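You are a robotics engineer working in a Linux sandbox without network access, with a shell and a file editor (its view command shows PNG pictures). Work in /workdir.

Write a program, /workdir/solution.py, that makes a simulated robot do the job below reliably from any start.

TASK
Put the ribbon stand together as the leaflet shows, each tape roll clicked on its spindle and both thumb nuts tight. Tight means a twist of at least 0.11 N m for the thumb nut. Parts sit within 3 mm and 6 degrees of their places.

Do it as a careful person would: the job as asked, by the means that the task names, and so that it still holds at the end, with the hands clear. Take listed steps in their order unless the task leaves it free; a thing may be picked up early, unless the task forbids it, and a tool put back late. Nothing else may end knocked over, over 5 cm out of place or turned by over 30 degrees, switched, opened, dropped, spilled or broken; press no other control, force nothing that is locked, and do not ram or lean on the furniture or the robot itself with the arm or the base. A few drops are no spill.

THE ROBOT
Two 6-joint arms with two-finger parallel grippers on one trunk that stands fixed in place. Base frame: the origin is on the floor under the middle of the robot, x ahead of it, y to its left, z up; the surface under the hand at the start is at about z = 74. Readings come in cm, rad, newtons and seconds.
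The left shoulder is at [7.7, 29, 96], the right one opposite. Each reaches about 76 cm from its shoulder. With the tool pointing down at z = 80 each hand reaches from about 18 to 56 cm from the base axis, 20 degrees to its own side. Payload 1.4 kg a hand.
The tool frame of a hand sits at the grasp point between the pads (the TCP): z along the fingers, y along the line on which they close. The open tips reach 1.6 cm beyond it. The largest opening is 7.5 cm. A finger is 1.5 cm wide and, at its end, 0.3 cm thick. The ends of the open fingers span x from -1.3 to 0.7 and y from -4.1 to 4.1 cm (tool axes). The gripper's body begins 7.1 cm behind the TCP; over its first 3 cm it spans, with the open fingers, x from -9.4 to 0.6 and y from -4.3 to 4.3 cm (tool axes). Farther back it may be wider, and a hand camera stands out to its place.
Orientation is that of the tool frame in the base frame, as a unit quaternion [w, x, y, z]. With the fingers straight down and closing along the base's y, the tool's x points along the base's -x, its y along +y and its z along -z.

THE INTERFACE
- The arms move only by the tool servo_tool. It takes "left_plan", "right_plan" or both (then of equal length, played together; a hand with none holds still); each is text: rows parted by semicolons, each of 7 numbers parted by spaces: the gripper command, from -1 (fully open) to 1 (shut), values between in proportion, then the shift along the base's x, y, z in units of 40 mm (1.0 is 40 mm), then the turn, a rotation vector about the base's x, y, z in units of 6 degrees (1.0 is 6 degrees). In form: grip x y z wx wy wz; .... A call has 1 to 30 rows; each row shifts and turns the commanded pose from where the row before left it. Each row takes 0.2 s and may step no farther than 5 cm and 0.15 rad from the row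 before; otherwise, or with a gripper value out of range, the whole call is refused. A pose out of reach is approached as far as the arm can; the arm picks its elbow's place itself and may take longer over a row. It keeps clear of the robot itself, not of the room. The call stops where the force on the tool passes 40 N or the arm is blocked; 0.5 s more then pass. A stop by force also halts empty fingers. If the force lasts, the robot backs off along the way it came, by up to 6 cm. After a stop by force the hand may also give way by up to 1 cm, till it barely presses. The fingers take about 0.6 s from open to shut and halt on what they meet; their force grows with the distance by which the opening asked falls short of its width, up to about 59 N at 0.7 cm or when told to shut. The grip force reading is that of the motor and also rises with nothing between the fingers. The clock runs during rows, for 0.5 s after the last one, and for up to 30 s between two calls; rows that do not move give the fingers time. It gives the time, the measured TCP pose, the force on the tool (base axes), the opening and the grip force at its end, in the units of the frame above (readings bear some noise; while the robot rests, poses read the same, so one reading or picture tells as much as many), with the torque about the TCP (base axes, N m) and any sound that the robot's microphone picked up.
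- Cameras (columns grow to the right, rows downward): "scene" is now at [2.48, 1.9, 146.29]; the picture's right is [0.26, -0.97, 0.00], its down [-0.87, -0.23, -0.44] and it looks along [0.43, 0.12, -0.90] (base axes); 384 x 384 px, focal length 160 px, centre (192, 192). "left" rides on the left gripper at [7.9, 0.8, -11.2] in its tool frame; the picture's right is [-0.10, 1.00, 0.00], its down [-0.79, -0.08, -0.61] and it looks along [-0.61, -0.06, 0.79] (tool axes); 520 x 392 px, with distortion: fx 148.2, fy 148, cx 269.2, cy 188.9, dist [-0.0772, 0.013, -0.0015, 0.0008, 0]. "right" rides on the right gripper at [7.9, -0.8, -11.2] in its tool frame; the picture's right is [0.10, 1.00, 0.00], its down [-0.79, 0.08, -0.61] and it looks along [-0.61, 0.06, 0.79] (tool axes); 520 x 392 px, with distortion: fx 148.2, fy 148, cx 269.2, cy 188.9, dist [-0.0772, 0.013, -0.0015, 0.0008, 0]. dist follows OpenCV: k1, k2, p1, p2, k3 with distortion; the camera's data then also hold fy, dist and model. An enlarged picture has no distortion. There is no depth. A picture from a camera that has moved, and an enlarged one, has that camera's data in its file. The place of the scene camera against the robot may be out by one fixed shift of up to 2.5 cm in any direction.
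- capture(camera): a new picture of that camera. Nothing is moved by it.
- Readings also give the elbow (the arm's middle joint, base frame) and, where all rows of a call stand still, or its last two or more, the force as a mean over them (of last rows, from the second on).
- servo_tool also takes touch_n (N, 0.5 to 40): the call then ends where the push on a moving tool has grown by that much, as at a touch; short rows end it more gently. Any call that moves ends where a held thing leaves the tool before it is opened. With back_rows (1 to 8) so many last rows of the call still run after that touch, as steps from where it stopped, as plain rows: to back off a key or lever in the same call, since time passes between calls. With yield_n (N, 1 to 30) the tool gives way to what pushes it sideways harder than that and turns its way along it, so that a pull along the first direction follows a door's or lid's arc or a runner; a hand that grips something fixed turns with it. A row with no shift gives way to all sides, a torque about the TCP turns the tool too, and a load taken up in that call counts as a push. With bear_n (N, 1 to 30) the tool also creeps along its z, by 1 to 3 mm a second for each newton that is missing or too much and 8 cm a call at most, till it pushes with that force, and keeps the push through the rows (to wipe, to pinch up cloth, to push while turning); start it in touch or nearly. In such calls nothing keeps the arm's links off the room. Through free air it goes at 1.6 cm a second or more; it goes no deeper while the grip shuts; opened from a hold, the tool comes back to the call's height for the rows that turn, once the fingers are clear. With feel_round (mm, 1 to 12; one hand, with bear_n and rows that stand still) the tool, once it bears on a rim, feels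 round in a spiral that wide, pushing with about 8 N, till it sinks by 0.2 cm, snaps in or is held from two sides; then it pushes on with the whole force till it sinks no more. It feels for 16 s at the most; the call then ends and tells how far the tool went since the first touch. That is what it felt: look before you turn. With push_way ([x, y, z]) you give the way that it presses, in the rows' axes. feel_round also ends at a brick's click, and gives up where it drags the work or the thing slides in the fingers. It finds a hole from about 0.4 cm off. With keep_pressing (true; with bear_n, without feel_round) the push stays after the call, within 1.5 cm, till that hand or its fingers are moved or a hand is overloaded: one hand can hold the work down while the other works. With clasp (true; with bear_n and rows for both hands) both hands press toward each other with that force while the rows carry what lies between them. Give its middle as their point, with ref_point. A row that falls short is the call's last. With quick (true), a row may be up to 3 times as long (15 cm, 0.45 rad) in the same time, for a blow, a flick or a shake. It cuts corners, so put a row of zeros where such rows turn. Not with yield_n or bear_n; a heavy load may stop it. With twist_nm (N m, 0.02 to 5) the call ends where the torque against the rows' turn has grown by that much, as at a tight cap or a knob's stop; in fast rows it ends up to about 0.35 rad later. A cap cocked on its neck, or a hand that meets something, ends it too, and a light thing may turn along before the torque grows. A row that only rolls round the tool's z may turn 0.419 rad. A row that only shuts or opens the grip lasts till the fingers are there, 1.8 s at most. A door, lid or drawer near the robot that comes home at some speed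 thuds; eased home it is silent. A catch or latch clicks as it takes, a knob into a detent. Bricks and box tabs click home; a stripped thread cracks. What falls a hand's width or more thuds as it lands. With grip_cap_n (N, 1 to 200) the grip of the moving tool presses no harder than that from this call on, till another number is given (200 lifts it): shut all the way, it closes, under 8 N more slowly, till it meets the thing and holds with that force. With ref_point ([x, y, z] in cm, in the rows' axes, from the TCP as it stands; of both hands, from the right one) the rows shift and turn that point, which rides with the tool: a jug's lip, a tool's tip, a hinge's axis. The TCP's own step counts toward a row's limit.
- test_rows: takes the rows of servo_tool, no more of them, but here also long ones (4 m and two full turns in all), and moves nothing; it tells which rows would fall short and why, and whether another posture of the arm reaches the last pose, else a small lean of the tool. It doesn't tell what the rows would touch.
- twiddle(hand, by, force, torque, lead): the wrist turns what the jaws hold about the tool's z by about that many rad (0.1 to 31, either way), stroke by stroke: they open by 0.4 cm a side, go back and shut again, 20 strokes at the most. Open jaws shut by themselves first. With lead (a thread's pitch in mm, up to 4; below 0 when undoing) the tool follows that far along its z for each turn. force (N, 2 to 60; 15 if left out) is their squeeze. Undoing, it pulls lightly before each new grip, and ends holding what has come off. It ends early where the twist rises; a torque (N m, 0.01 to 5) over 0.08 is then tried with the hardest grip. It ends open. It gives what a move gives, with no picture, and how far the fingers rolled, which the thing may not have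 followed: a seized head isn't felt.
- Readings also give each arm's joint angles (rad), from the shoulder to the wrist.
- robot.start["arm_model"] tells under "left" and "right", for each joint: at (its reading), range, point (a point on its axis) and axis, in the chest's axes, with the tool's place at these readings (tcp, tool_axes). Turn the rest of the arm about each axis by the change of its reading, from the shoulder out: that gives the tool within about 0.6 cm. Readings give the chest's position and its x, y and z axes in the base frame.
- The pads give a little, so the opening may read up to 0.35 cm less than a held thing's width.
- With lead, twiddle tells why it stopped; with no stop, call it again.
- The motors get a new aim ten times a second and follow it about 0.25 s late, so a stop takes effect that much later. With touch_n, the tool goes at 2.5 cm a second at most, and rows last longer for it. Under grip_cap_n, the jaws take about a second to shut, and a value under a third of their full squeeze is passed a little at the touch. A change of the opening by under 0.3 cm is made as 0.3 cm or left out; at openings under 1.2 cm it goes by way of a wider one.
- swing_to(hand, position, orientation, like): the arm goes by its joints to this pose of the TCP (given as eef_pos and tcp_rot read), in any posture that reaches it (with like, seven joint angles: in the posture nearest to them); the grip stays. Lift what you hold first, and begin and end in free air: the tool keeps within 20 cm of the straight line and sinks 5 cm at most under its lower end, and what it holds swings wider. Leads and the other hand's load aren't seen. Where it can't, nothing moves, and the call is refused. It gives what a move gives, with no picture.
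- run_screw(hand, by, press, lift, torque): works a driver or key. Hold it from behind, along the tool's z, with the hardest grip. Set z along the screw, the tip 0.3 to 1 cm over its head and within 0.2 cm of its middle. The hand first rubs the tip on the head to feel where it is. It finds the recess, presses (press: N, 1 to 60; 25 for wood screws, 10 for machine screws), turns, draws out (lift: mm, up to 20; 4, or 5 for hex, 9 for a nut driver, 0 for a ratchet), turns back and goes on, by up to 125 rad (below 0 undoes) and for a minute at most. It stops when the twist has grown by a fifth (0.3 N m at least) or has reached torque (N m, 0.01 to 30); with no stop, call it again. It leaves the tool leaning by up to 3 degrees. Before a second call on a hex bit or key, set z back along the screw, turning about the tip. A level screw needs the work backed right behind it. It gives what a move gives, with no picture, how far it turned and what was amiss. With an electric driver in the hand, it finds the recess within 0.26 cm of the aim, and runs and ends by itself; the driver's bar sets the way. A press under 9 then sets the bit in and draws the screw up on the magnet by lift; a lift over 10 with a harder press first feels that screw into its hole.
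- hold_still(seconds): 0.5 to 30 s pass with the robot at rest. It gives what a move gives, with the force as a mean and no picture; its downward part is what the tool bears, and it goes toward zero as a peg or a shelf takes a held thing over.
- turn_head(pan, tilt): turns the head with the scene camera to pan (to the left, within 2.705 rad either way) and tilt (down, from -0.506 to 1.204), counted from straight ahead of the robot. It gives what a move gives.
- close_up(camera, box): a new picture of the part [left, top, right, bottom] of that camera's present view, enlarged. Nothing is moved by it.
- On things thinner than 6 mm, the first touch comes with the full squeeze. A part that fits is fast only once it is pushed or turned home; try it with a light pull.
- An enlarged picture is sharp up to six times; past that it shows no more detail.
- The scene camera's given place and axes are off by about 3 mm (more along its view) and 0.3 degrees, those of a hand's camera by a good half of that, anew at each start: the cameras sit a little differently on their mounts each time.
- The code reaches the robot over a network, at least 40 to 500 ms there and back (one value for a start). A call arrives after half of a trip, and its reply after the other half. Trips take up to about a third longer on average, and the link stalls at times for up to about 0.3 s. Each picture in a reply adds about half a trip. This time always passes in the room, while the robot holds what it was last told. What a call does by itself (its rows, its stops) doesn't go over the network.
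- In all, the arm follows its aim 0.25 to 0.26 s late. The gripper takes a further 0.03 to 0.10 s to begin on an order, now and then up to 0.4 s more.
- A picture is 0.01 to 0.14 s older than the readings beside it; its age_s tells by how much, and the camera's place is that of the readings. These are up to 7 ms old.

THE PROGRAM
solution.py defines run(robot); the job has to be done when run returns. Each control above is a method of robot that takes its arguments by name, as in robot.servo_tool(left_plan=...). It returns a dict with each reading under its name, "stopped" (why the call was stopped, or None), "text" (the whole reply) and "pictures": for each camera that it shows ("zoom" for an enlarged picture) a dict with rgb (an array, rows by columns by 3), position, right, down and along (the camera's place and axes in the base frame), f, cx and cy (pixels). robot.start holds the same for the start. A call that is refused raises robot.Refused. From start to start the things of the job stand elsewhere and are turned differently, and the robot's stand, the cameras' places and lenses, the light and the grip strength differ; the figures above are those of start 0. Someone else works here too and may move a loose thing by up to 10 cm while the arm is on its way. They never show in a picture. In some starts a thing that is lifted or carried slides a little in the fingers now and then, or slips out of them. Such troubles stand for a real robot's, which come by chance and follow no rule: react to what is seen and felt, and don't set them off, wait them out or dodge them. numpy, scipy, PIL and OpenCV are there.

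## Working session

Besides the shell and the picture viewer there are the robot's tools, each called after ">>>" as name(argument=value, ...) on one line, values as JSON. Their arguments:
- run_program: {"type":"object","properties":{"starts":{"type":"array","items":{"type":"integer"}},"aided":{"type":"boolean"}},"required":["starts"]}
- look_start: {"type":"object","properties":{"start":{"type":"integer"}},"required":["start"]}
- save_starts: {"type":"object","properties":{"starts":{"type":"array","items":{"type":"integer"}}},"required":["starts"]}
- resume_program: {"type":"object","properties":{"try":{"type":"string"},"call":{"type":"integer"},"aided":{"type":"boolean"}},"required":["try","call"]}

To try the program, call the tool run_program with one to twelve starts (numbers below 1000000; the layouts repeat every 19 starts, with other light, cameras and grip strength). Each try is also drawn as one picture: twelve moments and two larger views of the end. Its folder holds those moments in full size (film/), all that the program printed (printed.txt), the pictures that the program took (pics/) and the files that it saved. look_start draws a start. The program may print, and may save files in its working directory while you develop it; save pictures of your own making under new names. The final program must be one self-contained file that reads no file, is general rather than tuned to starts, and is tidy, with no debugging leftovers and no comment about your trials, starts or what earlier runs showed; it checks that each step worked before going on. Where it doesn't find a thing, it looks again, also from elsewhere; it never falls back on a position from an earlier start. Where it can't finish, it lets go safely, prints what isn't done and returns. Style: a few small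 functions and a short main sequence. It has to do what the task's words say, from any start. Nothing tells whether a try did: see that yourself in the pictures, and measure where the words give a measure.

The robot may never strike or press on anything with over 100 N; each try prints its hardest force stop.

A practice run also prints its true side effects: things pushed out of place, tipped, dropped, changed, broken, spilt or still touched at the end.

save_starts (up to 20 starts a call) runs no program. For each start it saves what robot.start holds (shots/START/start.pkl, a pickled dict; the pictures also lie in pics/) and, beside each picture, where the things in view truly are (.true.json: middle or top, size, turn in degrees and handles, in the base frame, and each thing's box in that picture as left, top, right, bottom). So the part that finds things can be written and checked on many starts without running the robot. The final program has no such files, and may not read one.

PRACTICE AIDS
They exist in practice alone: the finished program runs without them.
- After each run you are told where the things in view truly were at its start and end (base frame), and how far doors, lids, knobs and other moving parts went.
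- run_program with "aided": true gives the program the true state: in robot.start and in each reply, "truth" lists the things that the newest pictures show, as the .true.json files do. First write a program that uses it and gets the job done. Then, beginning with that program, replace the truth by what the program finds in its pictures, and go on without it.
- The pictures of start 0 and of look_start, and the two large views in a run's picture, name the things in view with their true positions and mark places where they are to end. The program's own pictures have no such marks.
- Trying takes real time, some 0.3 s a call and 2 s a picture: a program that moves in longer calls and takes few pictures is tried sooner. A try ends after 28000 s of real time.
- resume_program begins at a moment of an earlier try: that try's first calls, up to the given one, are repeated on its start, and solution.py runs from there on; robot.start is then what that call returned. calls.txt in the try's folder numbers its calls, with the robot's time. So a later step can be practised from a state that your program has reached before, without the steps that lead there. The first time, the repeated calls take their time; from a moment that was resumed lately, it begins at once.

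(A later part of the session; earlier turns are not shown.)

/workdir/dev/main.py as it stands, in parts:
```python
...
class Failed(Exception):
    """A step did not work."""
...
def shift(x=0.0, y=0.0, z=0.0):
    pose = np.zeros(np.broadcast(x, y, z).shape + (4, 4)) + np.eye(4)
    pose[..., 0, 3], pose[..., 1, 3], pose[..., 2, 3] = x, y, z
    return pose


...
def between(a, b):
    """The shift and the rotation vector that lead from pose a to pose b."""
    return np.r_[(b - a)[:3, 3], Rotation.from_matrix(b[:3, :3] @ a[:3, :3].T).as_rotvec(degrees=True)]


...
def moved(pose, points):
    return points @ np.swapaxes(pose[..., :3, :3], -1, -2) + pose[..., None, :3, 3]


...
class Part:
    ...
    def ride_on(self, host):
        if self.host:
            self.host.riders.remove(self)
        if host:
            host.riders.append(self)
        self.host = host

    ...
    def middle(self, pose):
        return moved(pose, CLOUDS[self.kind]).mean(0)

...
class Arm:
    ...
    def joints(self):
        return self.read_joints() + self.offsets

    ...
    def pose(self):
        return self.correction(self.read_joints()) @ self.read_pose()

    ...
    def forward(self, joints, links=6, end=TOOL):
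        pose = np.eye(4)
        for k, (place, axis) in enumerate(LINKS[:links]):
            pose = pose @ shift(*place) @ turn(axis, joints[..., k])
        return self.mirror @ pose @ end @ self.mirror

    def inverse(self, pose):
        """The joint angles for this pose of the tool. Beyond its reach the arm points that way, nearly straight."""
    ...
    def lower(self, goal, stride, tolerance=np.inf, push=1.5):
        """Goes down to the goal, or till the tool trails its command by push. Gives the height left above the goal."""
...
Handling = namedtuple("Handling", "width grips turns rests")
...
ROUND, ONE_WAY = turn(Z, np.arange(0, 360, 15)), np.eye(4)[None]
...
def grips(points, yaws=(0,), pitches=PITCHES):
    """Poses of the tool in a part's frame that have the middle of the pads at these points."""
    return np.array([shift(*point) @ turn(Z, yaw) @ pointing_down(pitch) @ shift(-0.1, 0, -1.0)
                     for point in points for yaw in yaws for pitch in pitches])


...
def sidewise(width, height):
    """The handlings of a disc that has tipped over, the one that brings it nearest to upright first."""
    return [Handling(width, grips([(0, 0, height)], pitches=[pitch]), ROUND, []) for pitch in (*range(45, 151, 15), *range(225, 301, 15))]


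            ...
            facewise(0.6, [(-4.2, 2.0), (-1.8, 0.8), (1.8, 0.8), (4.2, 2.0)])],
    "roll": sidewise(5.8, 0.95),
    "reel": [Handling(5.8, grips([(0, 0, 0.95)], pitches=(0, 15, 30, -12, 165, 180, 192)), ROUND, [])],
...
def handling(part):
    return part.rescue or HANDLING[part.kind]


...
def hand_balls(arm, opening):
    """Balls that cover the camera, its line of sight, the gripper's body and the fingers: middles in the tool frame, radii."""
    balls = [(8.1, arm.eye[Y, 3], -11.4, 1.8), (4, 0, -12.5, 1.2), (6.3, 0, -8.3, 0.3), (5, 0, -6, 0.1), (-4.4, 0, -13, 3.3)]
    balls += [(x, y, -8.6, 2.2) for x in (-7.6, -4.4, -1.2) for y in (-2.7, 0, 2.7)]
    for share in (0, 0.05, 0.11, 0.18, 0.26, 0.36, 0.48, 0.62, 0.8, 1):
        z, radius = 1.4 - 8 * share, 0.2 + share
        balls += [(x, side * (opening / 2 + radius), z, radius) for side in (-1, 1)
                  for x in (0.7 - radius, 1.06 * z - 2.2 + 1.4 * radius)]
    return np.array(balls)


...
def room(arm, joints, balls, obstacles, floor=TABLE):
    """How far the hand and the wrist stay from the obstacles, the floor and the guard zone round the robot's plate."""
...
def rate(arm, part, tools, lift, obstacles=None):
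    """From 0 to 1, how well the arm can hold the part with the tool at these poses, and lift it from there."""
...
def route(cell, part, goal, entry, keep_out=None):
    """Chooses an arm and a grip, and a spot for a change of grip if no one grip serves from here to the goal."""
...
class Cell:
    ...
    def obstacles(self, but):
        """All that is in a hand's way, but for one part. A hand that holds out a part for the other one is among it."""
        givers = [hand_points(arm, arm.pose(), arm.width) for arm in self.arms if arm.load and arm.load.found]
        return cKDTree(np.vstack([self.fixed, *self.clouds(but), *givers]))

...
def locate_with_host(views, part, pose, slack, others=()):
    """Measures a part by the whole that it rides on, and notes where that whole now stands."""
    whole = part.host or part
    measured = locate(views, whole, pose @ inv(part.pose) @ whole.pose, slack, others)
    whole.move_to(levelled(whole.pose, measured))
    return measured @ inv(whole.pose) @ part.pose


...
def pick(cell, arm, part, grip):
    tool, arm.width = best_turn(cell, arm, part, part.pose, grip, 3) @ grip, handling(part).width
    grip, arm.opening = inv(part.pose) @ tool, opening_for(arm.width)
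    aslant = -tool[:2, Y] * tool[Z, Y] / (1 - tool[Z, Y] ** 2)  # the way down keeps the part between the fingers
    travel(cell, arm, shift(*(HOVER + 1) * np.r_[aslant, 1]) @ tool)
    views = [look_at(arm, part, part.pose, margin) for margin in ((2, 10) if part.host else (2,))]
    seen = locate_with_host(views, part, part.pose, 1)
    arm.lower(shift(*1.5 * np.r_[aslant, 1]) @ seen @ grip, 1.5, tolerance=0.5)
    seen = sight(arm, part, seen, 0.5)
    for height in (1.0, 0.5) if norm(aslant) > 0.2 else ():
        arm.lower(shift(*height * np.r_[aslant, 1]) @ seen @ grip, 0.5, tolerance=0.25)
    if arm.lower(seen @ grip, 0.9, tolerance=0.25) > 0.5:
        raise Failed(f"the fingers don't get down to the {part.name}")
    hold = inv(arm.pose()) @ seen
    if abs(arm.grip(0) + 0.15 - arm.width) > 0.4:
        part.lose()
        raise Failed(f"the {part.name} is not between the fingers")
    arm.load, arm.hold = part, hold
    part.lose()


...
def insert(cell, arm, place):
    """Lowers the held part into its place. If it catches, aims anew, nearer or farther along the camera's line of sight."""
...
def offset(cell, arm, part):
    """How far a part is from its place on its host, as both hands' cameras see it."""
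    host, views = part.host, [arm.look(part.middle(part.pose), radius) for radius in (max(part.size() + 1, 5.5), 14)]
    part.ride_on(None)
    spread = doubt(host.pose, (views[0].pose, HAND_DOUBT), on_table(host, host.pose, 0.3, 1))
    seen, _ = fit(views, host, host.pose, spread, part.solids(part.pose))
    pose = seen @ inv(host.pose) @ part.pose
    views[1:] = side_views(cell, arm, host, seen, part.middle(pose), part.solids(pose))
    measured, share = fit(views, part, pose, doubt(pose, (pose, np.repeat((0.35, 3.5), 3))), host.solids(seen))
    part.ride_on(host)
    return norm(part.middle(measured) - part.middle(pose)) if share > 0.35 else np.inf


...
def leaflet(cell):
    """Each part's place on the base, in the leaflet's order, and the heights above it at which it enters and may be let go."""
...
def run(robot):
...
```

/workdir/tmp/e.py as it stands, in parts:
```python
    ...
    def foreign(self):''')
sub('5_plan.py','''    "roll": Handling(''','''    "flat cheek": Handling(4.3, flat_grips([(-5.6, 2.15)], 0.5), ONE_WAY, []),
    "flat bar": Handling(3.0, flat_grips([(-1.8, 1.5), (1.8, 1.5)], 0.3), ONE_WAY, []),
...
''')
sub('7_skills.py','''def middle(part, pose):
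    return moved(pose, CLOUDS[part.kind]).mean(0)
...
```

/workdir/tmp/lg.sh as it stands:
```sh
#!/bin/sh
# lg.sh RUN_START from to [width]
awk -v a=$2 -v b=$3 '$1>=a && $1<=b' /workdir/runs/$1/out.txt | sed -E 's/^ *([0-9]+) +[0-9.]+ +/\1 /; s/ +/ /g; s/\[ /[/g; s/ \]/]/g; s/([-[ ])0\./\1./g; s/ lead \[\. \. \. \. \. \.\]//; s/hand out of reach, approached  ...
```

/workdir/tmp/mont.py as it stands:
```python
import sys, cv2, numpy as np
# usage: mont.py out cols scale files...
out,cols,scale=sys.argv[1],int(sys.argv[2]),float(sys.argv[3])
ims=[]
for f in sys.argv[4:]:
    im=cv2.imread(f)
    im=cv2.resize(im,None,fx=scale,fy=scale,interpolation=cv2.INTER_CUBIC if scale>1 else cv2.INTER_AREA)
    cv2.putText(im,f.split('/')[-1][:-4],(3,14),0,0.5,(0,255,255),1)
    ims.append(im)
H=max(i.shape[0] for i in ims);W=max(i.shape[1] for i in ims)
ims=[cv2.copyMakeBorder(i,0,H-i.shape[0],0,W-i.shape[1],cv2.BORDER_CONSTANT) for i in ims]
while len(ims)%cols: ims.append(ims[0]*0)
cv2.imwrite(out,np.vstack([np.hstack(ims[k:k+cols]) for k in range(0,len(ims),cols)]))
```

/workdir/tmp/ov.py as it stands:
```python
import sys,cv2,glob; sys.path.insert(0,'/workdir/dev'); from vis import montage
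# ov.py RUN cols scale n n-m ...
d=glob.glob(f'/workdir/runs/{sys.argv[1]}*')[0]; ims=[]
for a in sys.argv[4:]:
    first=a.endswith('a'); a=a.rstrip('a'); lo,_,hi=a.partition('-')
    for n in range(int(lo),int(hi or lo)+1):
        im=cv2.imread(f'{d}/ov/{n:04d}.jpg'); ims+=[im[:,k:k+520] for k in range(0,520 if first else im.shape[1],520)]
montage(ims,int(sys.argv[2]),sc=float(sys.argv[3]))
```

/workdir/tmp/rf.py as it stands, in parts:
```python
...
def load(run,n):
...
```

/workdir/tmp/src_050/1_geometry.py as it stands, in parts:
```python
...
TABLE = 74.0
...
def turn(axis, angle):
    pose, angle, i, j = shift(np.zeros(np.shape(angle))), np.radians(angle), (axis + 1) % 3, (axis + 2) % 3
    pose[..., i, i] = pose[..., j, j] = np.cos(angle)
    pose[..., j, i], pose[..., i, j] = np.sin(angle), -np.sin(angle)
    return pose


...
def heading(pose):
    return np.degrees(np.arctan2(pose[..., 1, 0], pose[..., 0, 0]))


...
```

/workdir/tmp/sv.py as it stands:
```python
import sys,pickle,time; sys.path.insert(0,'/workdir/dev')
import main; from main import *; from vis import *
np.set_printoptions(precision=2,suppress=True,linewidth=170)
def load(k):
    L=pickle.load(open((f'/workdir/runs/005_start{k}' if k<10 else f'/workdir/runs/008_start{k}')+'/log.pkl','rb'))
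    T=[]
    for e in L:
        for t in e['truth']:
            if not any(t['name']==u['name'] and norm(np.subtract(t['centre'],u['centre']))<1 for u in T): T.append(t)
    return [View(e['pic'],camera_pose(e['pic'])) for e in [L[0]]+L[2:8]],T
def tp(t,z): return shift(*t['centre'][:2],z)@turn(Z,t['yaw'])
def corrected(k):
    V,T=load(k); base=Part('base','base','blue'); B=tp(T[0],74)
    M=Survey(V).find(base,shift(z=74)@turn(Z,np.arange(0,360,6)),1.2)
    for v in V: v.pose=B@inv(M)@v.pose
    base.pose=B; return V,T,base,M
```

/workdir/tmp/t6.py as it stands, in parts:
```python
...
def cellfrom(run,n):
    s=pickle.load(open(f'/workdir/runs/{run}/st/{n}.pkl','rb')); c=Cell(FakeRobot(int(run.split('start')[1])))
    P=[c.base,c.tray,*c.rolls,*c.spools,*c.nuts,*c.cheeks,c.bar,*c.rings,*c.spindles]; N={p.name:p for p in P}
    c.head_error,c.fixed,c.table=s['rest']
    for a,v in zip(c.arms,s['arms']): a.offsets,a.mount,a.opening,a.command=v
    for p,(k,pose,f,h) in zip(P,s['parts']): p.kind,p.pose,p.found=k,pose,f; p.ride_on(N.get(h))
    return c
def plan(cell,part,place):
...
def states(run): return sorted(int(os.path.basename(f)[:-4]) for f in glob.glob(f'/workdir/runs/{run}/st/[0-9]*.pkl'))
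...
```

```bash
cd /workdir
sh tmp/ev.sh 053 | cut -c1-420; sh tmp/lg.sh 053_start532 270 700 200 | grep -E "route|TEXT|cross .* (left|right) err|lower|pick \[|FAILED" | grep -v "q \[-\?4[0-9]. [0-9]. 9[0-9]" | cut -c1-160 | head -50
```

```text
## 053_start529
[0 g] T:body [34 g] RECOG nut 2 q [1.9 1.8 1.8 1.8] #11 [19.8 24.3 74.8] tilt 4 [242 red] snap 304 SLID red roll [ 0.1 0.1 -0.6 3.4 0.5 0.1] [736 nut 1] w w w [864 nut 2] w w w [989 retire] END 1279.1
## 053_start530
[274 red] snap T:joint 4 at its end (1 i [901 nut 2] w w w w w w w w [1064 retire] END 1450.9
## 053_start531
[789 nut 1] w w w [916 nut 2] w w w [1041 retire] END 1324.4
## 053_start532
[246 red] 250 FAIL:the red roll is not where it was RECOG red roll q [2. 2. 1.9 1.9] #61 [20.5 9.1 75.1] tilt 1 T:body 291 FAIL:the fingers don't get down to the red roll 315 FAIL:the fingers don't get down to the red roll 339 FAIL:the fingers don't get down to the red roll 363 FAIL:the fingers don't get down to the red roll 388 FAIL:the fingers don't get down to the red roll 416 FAIL:the fingers don't get down to th
## 053_start533
[698 nut 1] w w w [836 nut 2] w w w [963 retire] END 1186.2
## 053_start534
[40 site_base] T:body arm can't take that RECOG nut 2 q [1.8 1.8 1.8 1.6] #16 [24.9 27.9 75.1] tilt 3 [147 cheek 1] w w [669 ring 2] w w [831 nut 1] w w w [957 nut 2] w w w [1095 retire] END 1308.2
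## 053_start535
[211 red] snap T:joint 4 at its end (1 i [712 nut 1] w w w [985 retire] END 1405.5
## 053_start536
[222 cheek 2] w w [265 cheek 3] w w [706 gold] T:body arm is stretched; s T:body arm is stretched; s T:body arm is stretched; s T:body arm is stretched; s T:body arm is stretched; s T:body arm is stretched; s T:body arm is stretched; s T:body arm is stretched; s T:body arm is stretched; s T:body arm is stretched; s 810 FAIL:the fingers don't get down to the gold spool [1053 nut 1] 1084 SLID nut 1 [ 0.7 0.9 0. -0.4 0.
## 053_start537
[424 green] snap w w w w w w [594 pink] 600 FAIL:the pink spool is not where it was RECOG pink spool q [1.9 1.8 1.7 1.6] #115 [56.9 20.1 75.2] tilt 0 [1041 nut 2] w w w [1171 retire] END 1840.5
## 053_start538
[175 bar 1] 188 STOP:the force on the tool passed its limit at 40 N (the readings are from T:body force on the tool p off[0.34, 0.0] [628 purple] 632 FAIL:the purple spool is not where it was RECOG purple spool q [1.8 1.8 1.6 1.6] #162 [43.2 32.2 74.7] tilt 1 [738 nut 1] w w w [1000 retire] END 1386.3
## 053_start539
[41 site_base] 47 FAIL:the red roll is not where it was T:body RECOG red roll q [2. 2. 1.9 1.9] #14 [29.2 10.6 74.9] tilt 1 T:body 74 FAIL:the left arm can't get through [442 green] 484 SLID green roll [ 0.4 0.2 -0.5 0.1 -1.9 0.2] snap [1102 retire] END 1322.5
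## 053_start540
[175 cheek 1] 192 SLID cheek 1 [ 0.4 -0.3 -0.2 -1.1 -0.3 -0.3] [752 ring 2] w w w w [1008 nut 2] w w w [1137 retire] END 1656.0
270 cross [1] left err [.23 -.27 -.03 .22 .34 -.29] q [9. 12. 112. 55. 61. -86.]
273 cross [1] left err [-.04 -.08 -.1 -.11 -.31 .32] q [-8. -22. 137. 51. 59. -65.]
276 cross [1] left err [.12 .02 -.05 .06 -.01 -.31] q [28. -19. 137. 34. 72. -31.]
279 cross [1] left err [-.06 .03 .1 .13 .41 .68] q [15. 1. 117. 66. 88. 22.]
281 route [0] red roll left spot None [.36 .9 .25] None
283 cross [2] left err [-.15 .15 -.14 -.02 -.2 .17] q [56. 40. 98. 65. 90. -3.]
288 lower [4] left -.01 err [.04 -.17 .01 -.44 -.23 .06] F[.5 -.5 -.1] lead [.2 -.4 . -.5 .1 .5]
291 TEXT ["left : row 1 (row 1: the arm would meet the robot's body; short by .8 cm and .0 rad)"]
291 lower [2] left .71 err [-.04 -.01 -.71 -. .01 -.13] F[-.2 . -.1]
291 FAILED the fingers don't get down to the red roll 
302 route [0] red roll right spot None [.44 .9 .37] None
304 cross [2] right err [-.05 -.14 -.24 -.26 .07 .04] q [59. 37. 98. 44. 79. 102.]
308 lower [3] left .06 err [-.01 .03 -.06 .17 -.15 -.1] F[-.2 -.4 1.8] lead [.1 -.1 .1 .2 .2 -.5]
315 lower [6] left 1.31 err [-.13 -.49 -1.4 -.92 .62 .01] F[2.1 2.7 2.8] lead [-.3 -.4 -.4 -.9 1. -.8]
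315 FAILED the fingers don't get down to the red roll 
327 route [0] red roll right spot None [.58 .9 .49] None
329 cross [2] right err [.13 -.14 .07 -.26 .09 -.2] q [59. 37. 99. 43. 79. 102.]
333 lower [3] left .00 err [-.07 -.13 -. -.31 .14 .11] F[-.6 -.5 .5] lead [-.1 -. . .2 .1 .2]
339 lower [5] left 1.28 err [-.02 -.46 -1.39 -.69 .64 -.53] F[2.3 2.5 1.3] lead [-.2 -.5 -.4 -.8 .9 -.7]
339 FAILED the fingers don't get down to the red roll 
350 route [0] red roll right spot None [.2 .9 .17] None
352 cross [2] right err [.25 -.16 -.24 -.13 .16 -.34] q [59. 36. 98. 44. 79. 102.]
356 lower [3] left .02 err [.01 .04 -.02 -.04 .01 .16] F[-.3 1.1 .] lead [.2 -. .3 .2 .2 .2]
363 lower [6] left 1.26 err [-.19 -.44 -1.34 -.39 .5 .28] F[-1.5 -1.6 4.3] lead [-.4 -.4 -.3 -.8 .9 -.2]
363 FAILED the fingers don't get down to the red roll 
375 route [0] red roll right spot None [.3 .9 .25] None
377 cross [2] right err [.17 -.53 -.18 .03 -.14 -.03] q [59. 37. 97. 44. 78. 103.]
381 lower [3] left -.01 err [-.05 .02 .01 -.08 -.21 .06] F[-2.2 -1.8 .8] lead [-.1 .1 .2 . .2 -.]
388 lower [6] left 1.27 err [-.3 -.51 -1.32 -2.36 1.26 .07] F[-.4 1. 5.7] lead [-.4 -.4 -.3 -1.2 1.2 -.8]
388 FAILED the fingers don't get down to the red roll 
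400 route [0] red roll left spot None [.5 .9 .41] None
402 cross [2] left err [-.04 .02 -.01 .22 -.03 -.08] q [52. 28. 113. 50. 87. 8.]
412 lower [9] left .07 err [-.17 -.07 -.11 .04 1.38 .31] F[1.7 -3.3 2.6] lead [-.3 .2 -.3 -.2 1.4 .4]
416 lower [3] left 1.34 err [-.2 .08 -1.48 -.39 2.17 -.22] F[-.9 -.7 6.4] lead [-.3 .2 -.4 -.2 .9 .5]
416 FAILED the fingers don't get down to the red roll 
427 route [0] red roll left spot None [.29 .9 .23] None
429 cross [2] left err [-.14 .11 -.01 -.14 -.01 .02] q [52. 29. 112. 51. 87. 8.]
438 lower [8] left .07 err [-.09 .05 -.12 .35 1.39 .14] F[.3 -1.1 4.] lead [-.3 .3 -.4 -.1 1.2 -.3]
442 lower [3] left 1.39 err [-.15 .05 -1.56 -.35 2.05 .24] F[. .3 4.8] lead [-.3 .2 -.5 -.2 1. -.1]
442 FAILED the fingers don't get down to the red roll 
454 route [0] red roll right spot None [.21 .9 .18] None
456 cross [2] right err [-.14 -.13 .31 .07 -.06 -.13] q [59. 37. 98. 43. 79. 102.]
460 lower [3] left -.04 err [.16 -.13 .04 -.4 .07 -.44] F[-.2 -1.7 1.3] lead [.1 -. -.1 . -.2 .1]
467 lower [6] left 1.24 err [-.06 -.46 -1.37 -.86 .74 .04] F[1.3 1.5 1.8] lead [-.4 -.4 -.4 -1. 1.1 -.4]
467 FAILED the fingers don't get down to the red roll 
478 route [0] red roll right spot None [.31 .9 .26] None
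480 cross [2] right err [-.11 -.17 -.09 -.47 .15 -.13] q [59. 37. 98. 43. 79. 102.]
484 lower [3] left .07 err [.08 -. -.07 -.07 -.06 .12] F[-1.8 -1. .8] lead [.1 -.2 -. .3 . .1]
492 lower [7] left 1.36 err [.1 -.62 -1.44 -.02 .03 .35] F[-.4 -2.7 2.7] lead [-.1 -.5 -.3 -.6 .7 -.2]
492 FAILED the fingers don't get down to the red roll 
```

```bash
cd /workdir && sh tmp/lg.sh 053_start532 281 340 170 | grep -E "fit#|take_stock \[" | cut -c1-140; ls runs/053_start532/film; python3 tmp/ov.py 053_start532 2 1 $(sh tmp/lg.sh 053_start532 281 315 170 | grep -oE "fit#[0-9]+" | cut -c5- | head -4)
```

```text
281 fit#61 red roll .95 d [-. . . . -. .] 
281 fit#62 red roll .97 d [-. -. . . -. -.] 
281 fit#63 red roll 1.00 d [-. -. . . -. .] 
281 fit#64 red roll 1.00 d [-. -. . . . -.] 
281 take_stock [29] base[40.1 14.8] tray[41. -16.1] red roll[20.5 9.] green roll[19.5 -3.5] pink spool[34.4 44.8] gold spool[25.3 33.9] purp
284 fit#65 red roll .99 d [-.26 .13 .14 .12 .18 -.04] 
289 fit#66 red roll 1.00 d [-.08 -.04 .03 -. .08 -.] 
302 take_stock [9] base[40.1 14.8] tray[41. -16.1] red roll[20.5 9.] green roll[19.5 -3.5] pink spool[34.4 44.8] gold spool[25.3 33.9] purpl
305 fit#67 red roll 1.00 d [.04 .27 -.01 1.41 .39 -.09] 
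309 fit#68 red roll 1.00 d [-.06 -.01 .02 .23 .01 -.01] 
327 take_stock [10] base[40.1 14.8] tray[41. -16.1] red roll[20.4 9.] green roll[19.6 -3.5] pink spool[34.4 44.8] gold spool[25.3 33.9] purp
330 fit#69 red roll .99 d [-.07 .33 . 1.41 .37 -.01] 
334 fit#70 red roll 1.00 d [.11 -.08 .01 .23 -. -.01] 
00_0s.png
01_34s.png
02_78s.png
03_106s.png
04_148s.png
05_210s.png
06_336s.png
07_411s.png
08_461s.png
09_536s.png
10_638s.png
11_639s.png
```

View /workdir/tmp/a.png

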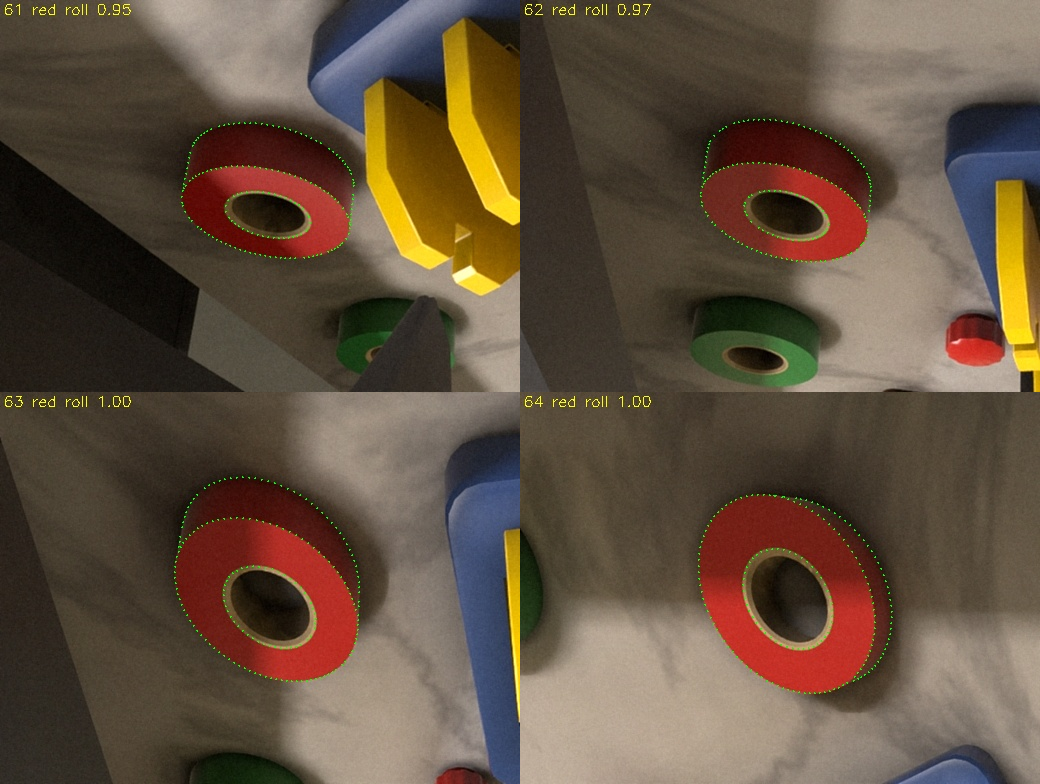

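```bash
cd /workdir/tmp && ls ../runs/053_start532/st; grep calibrate ../runs/053_start532/out.txt | cut -c1-420; cat > t10.py <<'E'
from t6 import *
import pickle
S=states('053_start532'); cell=cellfrom('053_start532',S[-1]); part=cell.rolls[0]
obs=cell.obstacles(part); print(part.pose[:3,3])
for n in (66,68,70,74,76):
    d=pickle.load(open(f'/workdir/runs/053_start532/ov/{n:04d}.pkl','rb'))
    k=int(np.argmin([norm(p[:2,3]-part.pose[:2,3]) for p,_ in d['arms']])); arm=cell.arms[k]; P=shift(z=-1.5)@d['arms'][k][0]
    b=hand_balls(arm,7.5); j=arm.inverse(P)
    wrist = moved(arm.forward(j, 4, shift(z=7.4)), np.array([(0, 0, 0), (-6.5, 0, 0), (0, 0, -7.4)]))
    pts=np.vstack([moved(P,b[:,:3]),wrist]); r=np.r_[b[:,3],4,4.5,4.5]
    dist,idx=obs.query(pts); dist-=r
    print(n,arm.side,P[:3,3],'x',P[:3,0],'z',P[:3,2], 'read',arm.forward(j-arm.offsets)[:3,3])
    for i in np.argsort(dist)[:4]: print('   ',i,b[i] if i<len(b) else 'wrist',pts[i],'%.2f'%dist[i],obs.data[idx[i]])
E
python3 t10.py
```

```text
0.pkl
122.pkl
160.pkl
205.pkl
246.pkl
38.pkl
46.pkl
601.pkl
84.pkl
end.pkl
start.pkl
   0    0.0  calibrate 
  38   58.1  calibrate [38] [(array([-0.4 , -0.07,  1.21,  1.28, -0.3 , -0.12]), array([-0.09,  0.05,  0.05, -0.52,  0.01,  0.03])), (array([-0.17, -0.37,  1.25,  1.95,  1.25,  0.12]), array([-0.03, -0.03,  0.  , -0.02, -0.01,  0.  ]))] head [ 0.68  0.45  0.15  0.   -0.    0.01] base [42.56 14.99] 14.9 res [1.21 1.51 1.44 5.01 4.36 1.41 1.49 4.41 2.02 2.94]
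[20.19  9.15 74.18]
66 left [20.46  8.93 76.34] x [-0.48  0.78  0.41] z [-0.23  0.34 -0.91] read [21.06  7.85 76.11]
    53 [-7.52  4.95 -6.6   1.2 ] [29.74  3.46 79.24] 0.51 [31.08  4.53 79.28]
    42 [-0.12 -4.57 -3.56  0.82] [17.44  5.22 79.6 ] 0.65 [16.   5.1 79.3]
    38 [ 0.02 -4.43 -2.44  0.68] [17.24  5.78 78.63] 0.73 [16.   5.8 79.3]
    46 [-0.3  -4.75 -5.    1.  ] [17.69  4.5  80.84] 0.76 [16.   4.4 81.3]
68 right [20.77  9.05 76.33] x [-0.71  0.67  0.22] z [-0.17  0.15 -0.98] read [21.13 10.52 76.81]
    53 [-7.52  4.95 -6.6   1.2 ] [30.59  6.69 81.08] -0.13 [31.    6.56 80.11]
    7 [-7.6  2.7 -8.6  2.2] [29.44  4.7  83.03] -0.06 [30.86  4.99 81.45]
    49 [-6.1   4.75 -5.    1.  ] [29.18  7.72 79.84] 0.28 [30.01  8.64 79.55]
    37 [-2.98  4.31 -1.48  0.56] [26.08 10.   77.09] 0.95 [27.17 10.54 76.2 ]
70 right [20.71  9.27 76.29] x [-0.71  0.67  0.22] z [-0.16  0.16 -0.97] read [21.06 10.74 76.77]
    53 [-7.52  4.95 -6.6   1.2 ] [30.5   6.84 81.07] -0.08 [31.    6.56 80.11]
    7 [-7.6  2.7 -8.6  2.2] [29.33  4.83 82.99] -0.02 [30.86  4.99 81.45]
    49 [-6.1   4.75 -5.    1.  ] [29.1   7.88 79.82] 0.22 [30.01  8.64 79.55]
    37 [-2.98  4.31 -1.48  0.56] [26.02 10.19 77.08] 0.92 [27.06 10.76 76.2 ]
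74 right [20.6   9.19 76.28] x [-0.71  0.67  0.22] z [-0.17  0.15 -0.97] read [20.95 10.66 76.76]
    53 [-7.52  4.95 -6.6   1.2 ] [30.42  6.78 81.02] -0.10 [31.    6.56 80.11]
    7 [-7.6  2.7 -8.6  2.2] [29.27  4.78 82.95] 0.00 [30.86  4.99 81.45]
    49 [-6.1   4.75 -5.    1.  ] [29.01  7.82 79.78] 0.32 [30.01  8.64 79.55]
    37 [-2.98  4.31 -1.48  0.56] [25.92 10.12 77.05] 1.00 [27.06 10.76 76.2 ]
76 left [20.59  9.03 76.51] x [-0.71  0.68  0.19] z [-0.14  0.13 -0.98] read [21.33  7.89 76.48]
    53 [-7.52  4.95 -6.6   1.2 ] [30.27  6.69 81.55] 0.43 [31.    6.56 80.11]
    7 [-7.6  2.7 -8.6  2.2] [29.06  4.75 83.51] 0.55 [30.86  4.99 81.45]
    49 [-6.1   4.75 -5.    1.  ] [28.9   7.71 80.25] 0.59 [29.94  8.79 79.73]
    2 [ 6.3  0.  -8.3  0.3] [17.25 12.22 85.85] 1.07 [16.  12.1 85.3]
```

```bash
cd /workdir/tmp && cat > t10.py <<'E'
from t6 import *
import pickle
S=states('053_start532'); cell=cellfrom('053_start532',S[-1]); part=cell.rolls[0]
obs=cell.obstacles(part); print(part.pose[:3,3])
def show(G,op,name):
  for arm in cell.arms:
    tools=(part.pose@turn(Z,np.arange(0,360,5))[:,None]@G).reshape(-1,4,4)
    r=rate(arm,part,tools,3); tools=tools[r>0]; r=r[r>0]
    rm=room(arm,arm.inverse(tools),hand_balls(arm,op),obs,TABLE-2)
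    for i in np.argsort(-rm)[:5]: print(name,arm.side,'%.2f r %.2f'%(rm[i],r[i]),'yaw %.0f'%heading(tools[i]@turn(Y,180)),'tilt %.0f'%np.degrees(np.arccos(-tools[i][2,2])),arm.inverse(tools[i]).round())
show(handling(part).grips,7.5,'rim')
show(grips([(0,2.1,1.6),(0,-2.1,1.6)],pitches=(0,10,20,-12)),2.8,'wall')
E
python3 t10.py; grep -n '"roll"\|"reel"\|"spool"\|"nut"\|"ring"' ../dev/src/1_geometry.py | cut -c1-230
```

```text
[20.19  9.15 74.18]
rim left 0.33 r 0.99 yaw 22 tilt 1 [ 46.  21. 137.  22.  89.  67.]
rim left 0.29 r 0.98 yaw 17 tilt 1 [ 46.  21. 136.  22.  89.  63.]
rim left 0.22 r 0.99 yaw 37 tilt 1 [ 45.  19. 139.  21.  89.  82.]
rim left 0.19 r 0.98 yaw -38 tilt 1 [ 53.  25. 129.  25.  89.  14.]
rim left 0.17 r 0.98 yaw -3 tilt 1 [ 48.  23. 133.  24.  89.  45.]
rim right 0.34 r 0.46 yaw 146 tilt 50 [ 55.  48.  95.  39.  40. -92.]
rim right 0.33 r 0.99 yaw 22 tilt 1 [66. 52. 79. 49. 90. 44.]
rim right 0.29 r 0.98 yaw 17 tilt 1 [65. 52. 80. 49. 90. 49.]
rim right 0.17 r 0.98 yaw -3 tilt 1 [64. 49. 86. 46. 90. 68.]
rim right 0.17 r 0.46 yaw 141 tilt 50 [ 55.  45. 101.  30.  40. -84.]
wall left 2.15 r 0.96 yaw -68 tilt 11 [ 55.  35. 114.  41.  92. -13.]
wall left 2.01 r 0.96 yaw -73 tilt 11 [ 56.  35. 115.  41.  93. -17.]
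wall left 1.90 r 0.99 yaw -58 tilt 1 [ 52.  25. 128.  26.  89.  -7.]
wall left 1.81 r 0.99 yaw -63 tilt 1 [ 52.  25. 128.  27.  89. -11.]
wall left 1.70 r 0.96 yaw -78 tilt 11 [ 57.  35. 115.  41.  94. -21.]
wall right 1.12 r 0.30 yaw 82 tilt 13 [ 70.  72.  43.  78.  93. -12.]
wall right 1.05 r 1.00 yaw 77 tilt 1 [68. 56. 72. 53. 90. -8.]
wall right 0.99 r 0.55 yaw -48 tilt 1 [ 63.  46.  91.  44.  90. 112.]
wall right 0.97 r 0.91 yaw 97 tilt 19 [ 66.  40. 100.  23.  80. -29.]
wall right 0.92 r 0.80 yaw -43 tilt 1 [ 63.  46.  89.  45.  90. 107.]
170:    "roll": ROLL,
171:    "reel": ROLL + spindle_shape(-0.25),
172:    "spool": [Prism(circle(2.9), 0, 0.12), Prism(circle(2.76), 0.12, 2.08), Prism(circle(2.9), 2.08, 2.2),
174:    "ring": [Prism(circle(2.0), 0, 0.8), *rings(0.8, 0.62), *rings(0, 0.62, frame=turn(X, 180))],
175:    "nut": [Prism(circle(np.tile([1.52, 1.45, 1.42, 1.45], 12)), 0.42, 1.6), Prism(circle(1.16), 0, 0.42),
```

```bash
cd /workdir && grep -E "FAILED" runs/053_start532/out.txt | cut -c1-14 | tr '\n' ' '; python3 tmp/mont.py tmp/a.png 2 1 runs/053_start532/film/0[6-9]*.png; python3 tmp/ov.py 053_start532 2 1 68 76 && cp tmp/a.png tmp/b.png; python3 tmp/mont.py tmp/a.png 2 1 runs/053_start532/film/0[6-9]*.png
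```

```text
 250  255.0  F  291  328.8  F  315  352.0  F  339  377.1  F  363  401.5  F  388  426.9  F  416  453.4  F  442  476.6  F  467  500.6  F  492  526.2  F  523  554.6  F  548  578.4  F  572  602.9  F  601  630.2  F 
```

View /workdir/tmp/a.png

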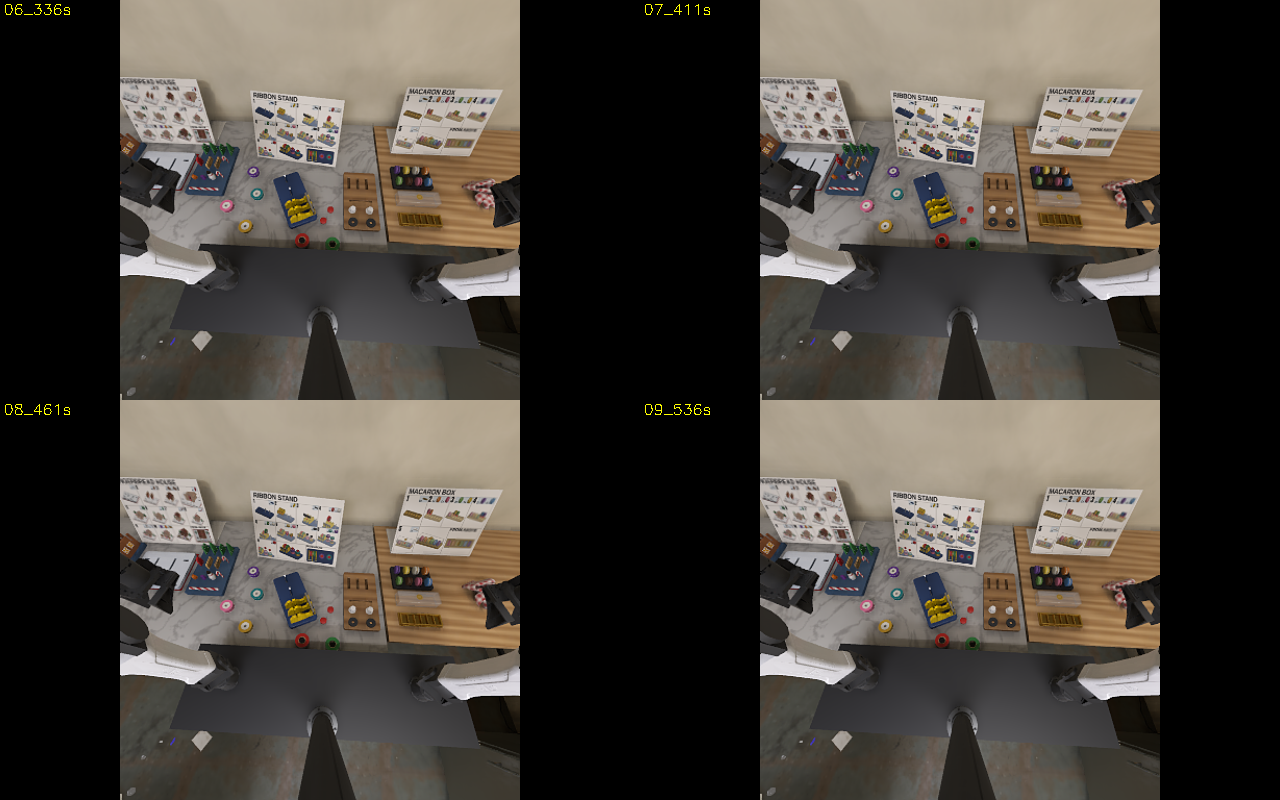

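```bash
cd /workdir && sh tmp/lg.sh 053_start538 175 222 150 | grep -v "^[0-9]* fit#.*\(base\|tray\)"; sh tmp/lg.sh 053_start536 706 812 150 | grep -E "route|cross|lower|pick" | head -14; grep -n "^ROLL" -A2 dev/src/1_geometry.py | cut -c1-200
```

```text
175 fit#53 cheek 3 .83 d [-. .02 .01 .22 .09 -.01] 
175 offset [3] cheek 3 [.01 0]
175 ===== 7 install bar 1 real 272
175 route [0] bar 1 right spot None [.99 .66 .62] None
175 pick right bar 1 
179 cross [4] right err [-.1 -.06 -.35 .2 .48 -.26] q [10. 19. 115. 43. 80. -78.]
184 lower [3] left .09 err [-.04 -.02 -.09 .01 -.05 -.05] F[.3 -.4 2.] lead [-.1 .2 -.1 -.1 .2 -.]
185 fit#55 bar 1 .91 d [-.04 .12 .02 .03 -.22 .19] 
187 lower [2] left -.08 err [-.02 -.01 .08 -.11 .07 .11] F[-.9 . 1.1] lead [-.1 .2 . -.2 -. .2]
188 STOPPED servo_tool stopped in row 1 (right hand): the force on the tool passed its limit at 40 N (the readings are from after the stop); the comma
188 TEXT ['stopped in row 1 (right hand): the force on the tool passed its limit at 40 N (the readings are from after the stop); the commanded pose is
188 pick [13] [38.17 -25.53 78.02] yaw 88 tilt 10 F[.7 -.2 -.4] w .66
188 insert right 
192 cross [3] right err [-.11 .04 -.18 -.17 .1 .22] q [52. 48. 62. 61. 84. -37.]
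195 fit#58 bar 1 .77 d [.15 .12 .07 -.39 -.49 -.24] 
195 AIM bar 1 off [-.09 -.01 4.6 -1.05 -1.13 -.43]
199 lower [4] left -.31 err [.04 .04 .31 .03 -.14 -.16] F[.7 1.8 .] lead [.1 -.3 .2 .4 .1 -.2]
201 fit#61 bar 1 .81 d [.07 -.03 .01 .27 .14 -.1] 
201 AIM bar 1 off [-.06 .02 2.41 .25 .22 -.13]
204 lower [3] left -.03 err [.09 . .03 .16 -.11 -.28] F[-4.8 -5.3 -1.1] lead [.3 -.2 .1 .2 .1 -.5]
209 lower [5] left .75 err [-.04 .03 -.82 -.4 .3 -.14] F[-4.6 -4.7 1.1] lead [-. -.3 -.4 -.2 .3 -.2]
214 fit#64 bar 1 .69 d [.11 -.42 .1 -4.01 -1.03 .71] 
214 offset [3] bar 1 [.34 0]
214 ===== 8 install red roll real 315
214 route [0] red roll left spot None [.76 .9 .19] None
214 pick left red roll 
215 cross [1] right err [-.1 -.06 -.37 .36 .52 .06] q [-43. 1. 98. 80. 90. -55.]
216 cross [1] left err [-.1 .03 -.18 .6 .2 -.29] q [25. 25. 126. 52. 98. -18.]
217 fit#65 red roll .99 d [-.24 .3 .08 -.06 -.2 -.03] 
220 lower [3] left .02 err [.1 -.01 -.02 -.23 .06 .06] F[-.9 -.3 -.1] lead [. . -. -.7 -. .2]
221 fit#66 red roll .90 d [.02 .01 -.06 -.01 .02 .] 
706 route [0] gold spool left spot None [.52 .96 .41] None
706 pick left gold spool 
711 cross [5] left err [.03 .12 -.33 .27 -.1 .29] q [-7. 64. 47. 40. 86. -6.]
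761 lower [49] left 2.11 err [4.32 .08 -1.87 .01 -.05 .13] F[-.2 .2 .8] lead [-. . -. . . .]
810 lower [48] left 2.44 err [3.91 .1 -2.23 -.15 .37 -.11] F[.9 .4 .5] lead [. -. . . . .]
161:ROLL = [Prism(circle(2.9), 0, 1.9), *rings(1.9, 1.47), *rings(0, 1.47, frame=turn(X, 180))]
162-SHAPES = {
163-    "base": [Prism(rounded(13.46, 6.46, 1.2), 0.2, PLATE),
```

```bash
cd /workdir && sh tmp/lg.sh 053_start536 711 850 330 | grep -vE "take_stock \[" | awk '!(/TEXT/ && c++>1)' | cut -c1-300 | head -22
```

```text
711 cross [5] left err [.03 .12 -.33 .27 -.1 .29] q [-7. 64. 47. 40. 86. -6.]
712 fit#137 gold spool .18 d [3.45 -.55 .62 .1 -.23 -.06] 
712 fit#138 gold spool .81 d [7.12 -.04 .05 -.06 -.65 .02] 
717 TEXT ['left : row 1 (row 1: the arm is stretched; short by .3 cm and .0 rad)']
726 TEXT ['left : row 1 (row 1: the arm is stretched; short by 1.0 cm and .0 rad)']
761 lower [49] left 2.11 err [4.32 .08 -1.87 .01 -.05 .13] F[-.2 .2 .8] lead [-. . -. . . .]
762 fit#139 gold spool .73 d [.02 -.22 .08 .14 -.19 -.03] 
810 lower [48] left 2.44 err [3.91 .1 -2.23 -.15 .37 -.11] F[.9 .4 .5] lead [. -. . . . .]
810 FAILED the fingers don't get down to the gold spool 
810 recover 
814 take_stock 
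815 cross [1] left err [-.33 .02 -.16 .15 .51 -.27] q [-43. 2. 98. 80. 90. -55.]
822 route [0] gold spool left spot None [.36 .96 .13] None
822 pick left gold spool 
826 cross [4] left err [-.06 -.1 .01 -.13 .05 -.08] q [-7. 70. 42. 23. 85. -5.]
827 fit#140 gold spool .75 d [.04 -.1 .23 .29 -.98 -.03] 
833 lower [6] left -.40 err [.1 .11 .4 .11 -.16 -.02] F[-1.4 .8 .] lead [-.1 . -. .3 .1 -.]
834 fit#141 gold spool .83 d [.01 -.06 .07 .42 .11 -.] 
838 lower [4] left .02 err [-.17 -.01 -.02 .32 .05 -.11] F[-3.1 .3 -.1] lead [-.1 . -. .8 . -.1]
840 pick [18] [71.37 36.36 76.41] yaw -1 tilt 46 F[-1.5 .1 1.2] w 5.57
840 insert left 
846 cross [4] left err [.17 -.12 .02 .14 -.43 .1] q [26. 33. 91. 52. 45. -84.]
```

```bash
cd /workdir && cp dev/main.py tmp/main_053.py && python3 - <<'E'
import sys; sys.path.insert(0,'dev'); from sub import sub
sub('5_plan.py','''                  for x in (0.7 - radius, 1.06 * z - 2.2 + 1.4 * radius)]
''','''                  for x in (0.7 - radius, 1.06 * z - 2.2 + 1.4 * radius)]
    balls += [(1.06 * z - 1.6, side * (opening / 2 + 0.3), z, 0.4) for side in (-1, 1) for z in np.arange(-7.0, -2, 0.9)]
''','''    "roll": sidewise(5.8, 0.95),''','''    "roll": [*sidewise(5.8, 0.95), Handling(1.95, grips([(-0.2, y, 1.55) for y in (-1.95, 1.95)], pitches=(10, 20, 30)), ROUND, [])],''')
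sub('7_skills.py','''    seen = locate_with_host(views, part, part.pose, 1)
    arm.lower(shift(*1.5''','''    seen = locate_with_host(views, part, part.pose, 1)
    if norm(between(tool, seen @ grip)[:3]) > 3:
        raise Failed(f"the {part.name} has been moved")
    arm.lower(shift(*1.5''','''tolerance=0.25) > 0.5:
        raise''','''tolerance=0.25) > 0.5:
        arm.barred += [arm.joints()] * 2
        raise''','''return norm(part.middle(measured) - part.middle(pose)) if''','''return norm((part.middle(measured) - part.middle(pose)) * (0.7, 0.7, 1)) if''')
E
sh dev/build.sh; cat > tmp/t11.py <<'E'
"""route ratings for every step of saved runs (compare planner versions)"""
from t6 import *
from multiprocessing import Pool
def one(run):
    S=states(run); out=[]
    for k in range(14):
        if 3+k>=len(S): break
        cell=cellfrom(run,S[3+k]); places=leaflet(cell); part=list(places)[k]; pl=places[part]
        try:
            if part.kind=='roll':
                sp=cell.spindles[cell.rolls.index(part)]; route(cell,part,sp.pose@shift(z=.25),2.05); a='%.2f'%cell.note[2]
                part.kind='reel'; part.pose=sp.pose@shift(z=.25); part.ride_on(cell.tray); sp.ride_on(None)
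                out.append(a+'/'+plan(cell,part,pl).replace('(0','').replace(')',''))
            else:
                arm,g,spot=route(cell,part,pl.host.pose@pl.pose,pl.entry); out.append('%.2f%s'%(cell.note[2],'' if spot is None else '*'))
        except Failed as e: out.append('FAIL')
    return run[-3:]+' '+' '.join(out).replace('0.','.')
runs=[os.path.basename(d) for p in sys.argv[1:] for d in sorted(glob.glob(f'/workdir/runs/{p}*'))]
with Pool(4) as P: print('\n'.join(P.map(one,runs)))
E
cd tmp; export OMP_NUM_THREADS=1; time python3 t11.py 053 050 > new.txt; cp ../dev/main.py new_main.py; cp main_053.py ../dev/main.py; python3 t11.py 053 050 > old.txt; cp new_main.py ../dev/main.py; python3 - <<'E'
import re
for a,b in zip(open('old.txt'),open('new.txt')):
    A,B=a.split(),b.split()
    print(A[0],[(k,x,y) for k,(x,y) in enumerate(zip(A,B)) if x!=y and ('FAIL' in y or re.sub(r'[\d.]','',x)!=re.sub(r'[\d.]','',y) or any(float(q)<.8*float(p) for p,q in zip(re.findall(r'\.\d+',x),re.findall(r'\.\d+',y))))])
E
```

```text
multiprocessing.pool.RemoteTraceback: 
"""
Traceback (most recent call last):
  File "/workdir/tmp/t11.py", line 5, in one
    S=states(run); out=[]
  File "/workdir/tmp/t6.py", line 36, in states
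    def states(run): return sorted(int(os.path.basename(f)[:-4]) for f in glob.glob(f'/workdir/runs/{run}/st/[0-9]*.pkl'))
                            ~~~~~~^^^^^^^^^^^^^^^^^^^^^^^^^^^^^^^^^^^^^^^^^^^^^^^^^^^^^^^^^^^^^^^^^^^^^^^^^^^^^^^^^^^^^^^^
  File "/workdir/tmp/t6.py", line 36, in <genexpr>
    def states(run): return sorted(int(os.path.basename(f)[:-4]) for f in glob.glob(f'/workdir/runs/{run}/st/[0-9]*.pkl'))
                                   ~~~^^^^^^^^^^^^^^^^^^^^^^^^^^
ValueError: invalid literal for int() with base 10: '506b'
"""

The above exception was the direct cause of the following exception:

Traceback (most recent call last):
  File "/workdir/tmp/t11.py", line 19, in <module>
    with Pool(4) as P: print('\n'.join(P.map(one,runs)))
                                       ~~~~~^^^^^^^^^^
ValueError: invalid literal for int() with base 10: '506b'

real	0m34.413s
user	1m2.887s
sys	0m0.505s
multiprocessing.pool.RemoteTraceback: 
"""
Traceback (most recent call last):
  File "/workdir/tmp/t11.py", line 5, in one
    S=states(run); out=[]
  File "/workdir/tmp/t6.py", line 36, in states
    def states(run): return sorted(int(os.path.basename(f)[:-4]) for f in glob.glob(f'/workdir/runs/{run}/st/[0-9]*.pkl'))
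                            ~~~~~~^^^^^^^^^^^^^^^^^^^^^^^^^^^^^^^^^^^^^^^^^^^^^^^^^^^^^^^^^^^^^^^^^^^^^^^^^^^^^^^^^^^^^^^^
  File "/workdir/tmp/t6.py", line 36, in <genexpr>
    def states(run): return sorted(int(os.path.basename(f)[:-4]) for f in glob.glob(f'/workdir/runs/{run}/st/[0-9]*.pkl'))
                                   ~~~^^^^^^^^^^^^^^^^^^^^^^^^^^
ValueError: invalid literal for int() with base 10: '506b'
"""

The above exception was the direct cause of the following exception:

Traceback (most recent call last):
  File "/workdir/tmp/t11.py", line 19, in <module>
    with Pool(4) as P: print('\n'.join(P.map(one,runs)))
                                       ~~~~~^^^^^^^^^^
ValueError: invalid literal for int() with base 10: '506b'
```

```bash
cd /workdir/tmp && mv ../runs/050_start503/st/506b.pkl ../runs/050_start503/st/x506.pkl; cat > cmp.py <<'E'
import re
for a,b in zip(open('old.txt'),open('new.txt')):
    A,B=a.split(),b.split()
    print(A[0],[(k,x,y) for k,(x,y) in enumerate(zip(A,B)) if x!=y and ('FAIL' in y or re.sub(r'[\d.]','',x)!=re.sub(r'[\d.]','',y) or any(float(q)<.8*float(p) for p,q in zip(re.findall(r'\.\d+',x),re.findall(r'\.\d+',y))))],end='; ')
E
export OMP_NUM_THREADS=1; cp main_053.py ../dev/main.py; python3 t11.py 053 050 > old.txt; cp new_main.py ../dev/main.py;  python3 t11.py 053 050 > new.txt; python3 cmp.py; echo; head -5 new.txt
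```

```text
529 []; 530 []; 531 []; 532 []; 533 []; 534 []; 535 []; 536 []; 537 []; 538 []; 539 []; 540 []; 503 []; 515 []; 518 []; 524 []; 525 []; 526 []; 527 []; 528 []; 
529 1.00 .31 .31 .43 .56 .56 .77 .92 .28 .28 1.00 1.00 1.00 1.00
530 .59 .44 .52 .63 FAIL FAIL .65 .54 .53 .53 .49 .11 .71 .24
531 .71 .43 .43 .62 FAIL FAIL .65 .81 .53 .32 .84 .65 .56 .71
532 .85 .44 .41 .62 FAIL FAIL
533 1.00 .31 .31 .43 .52 .52 .68 .86 .28 .28 1.00 1.00 1.00 1.00
```

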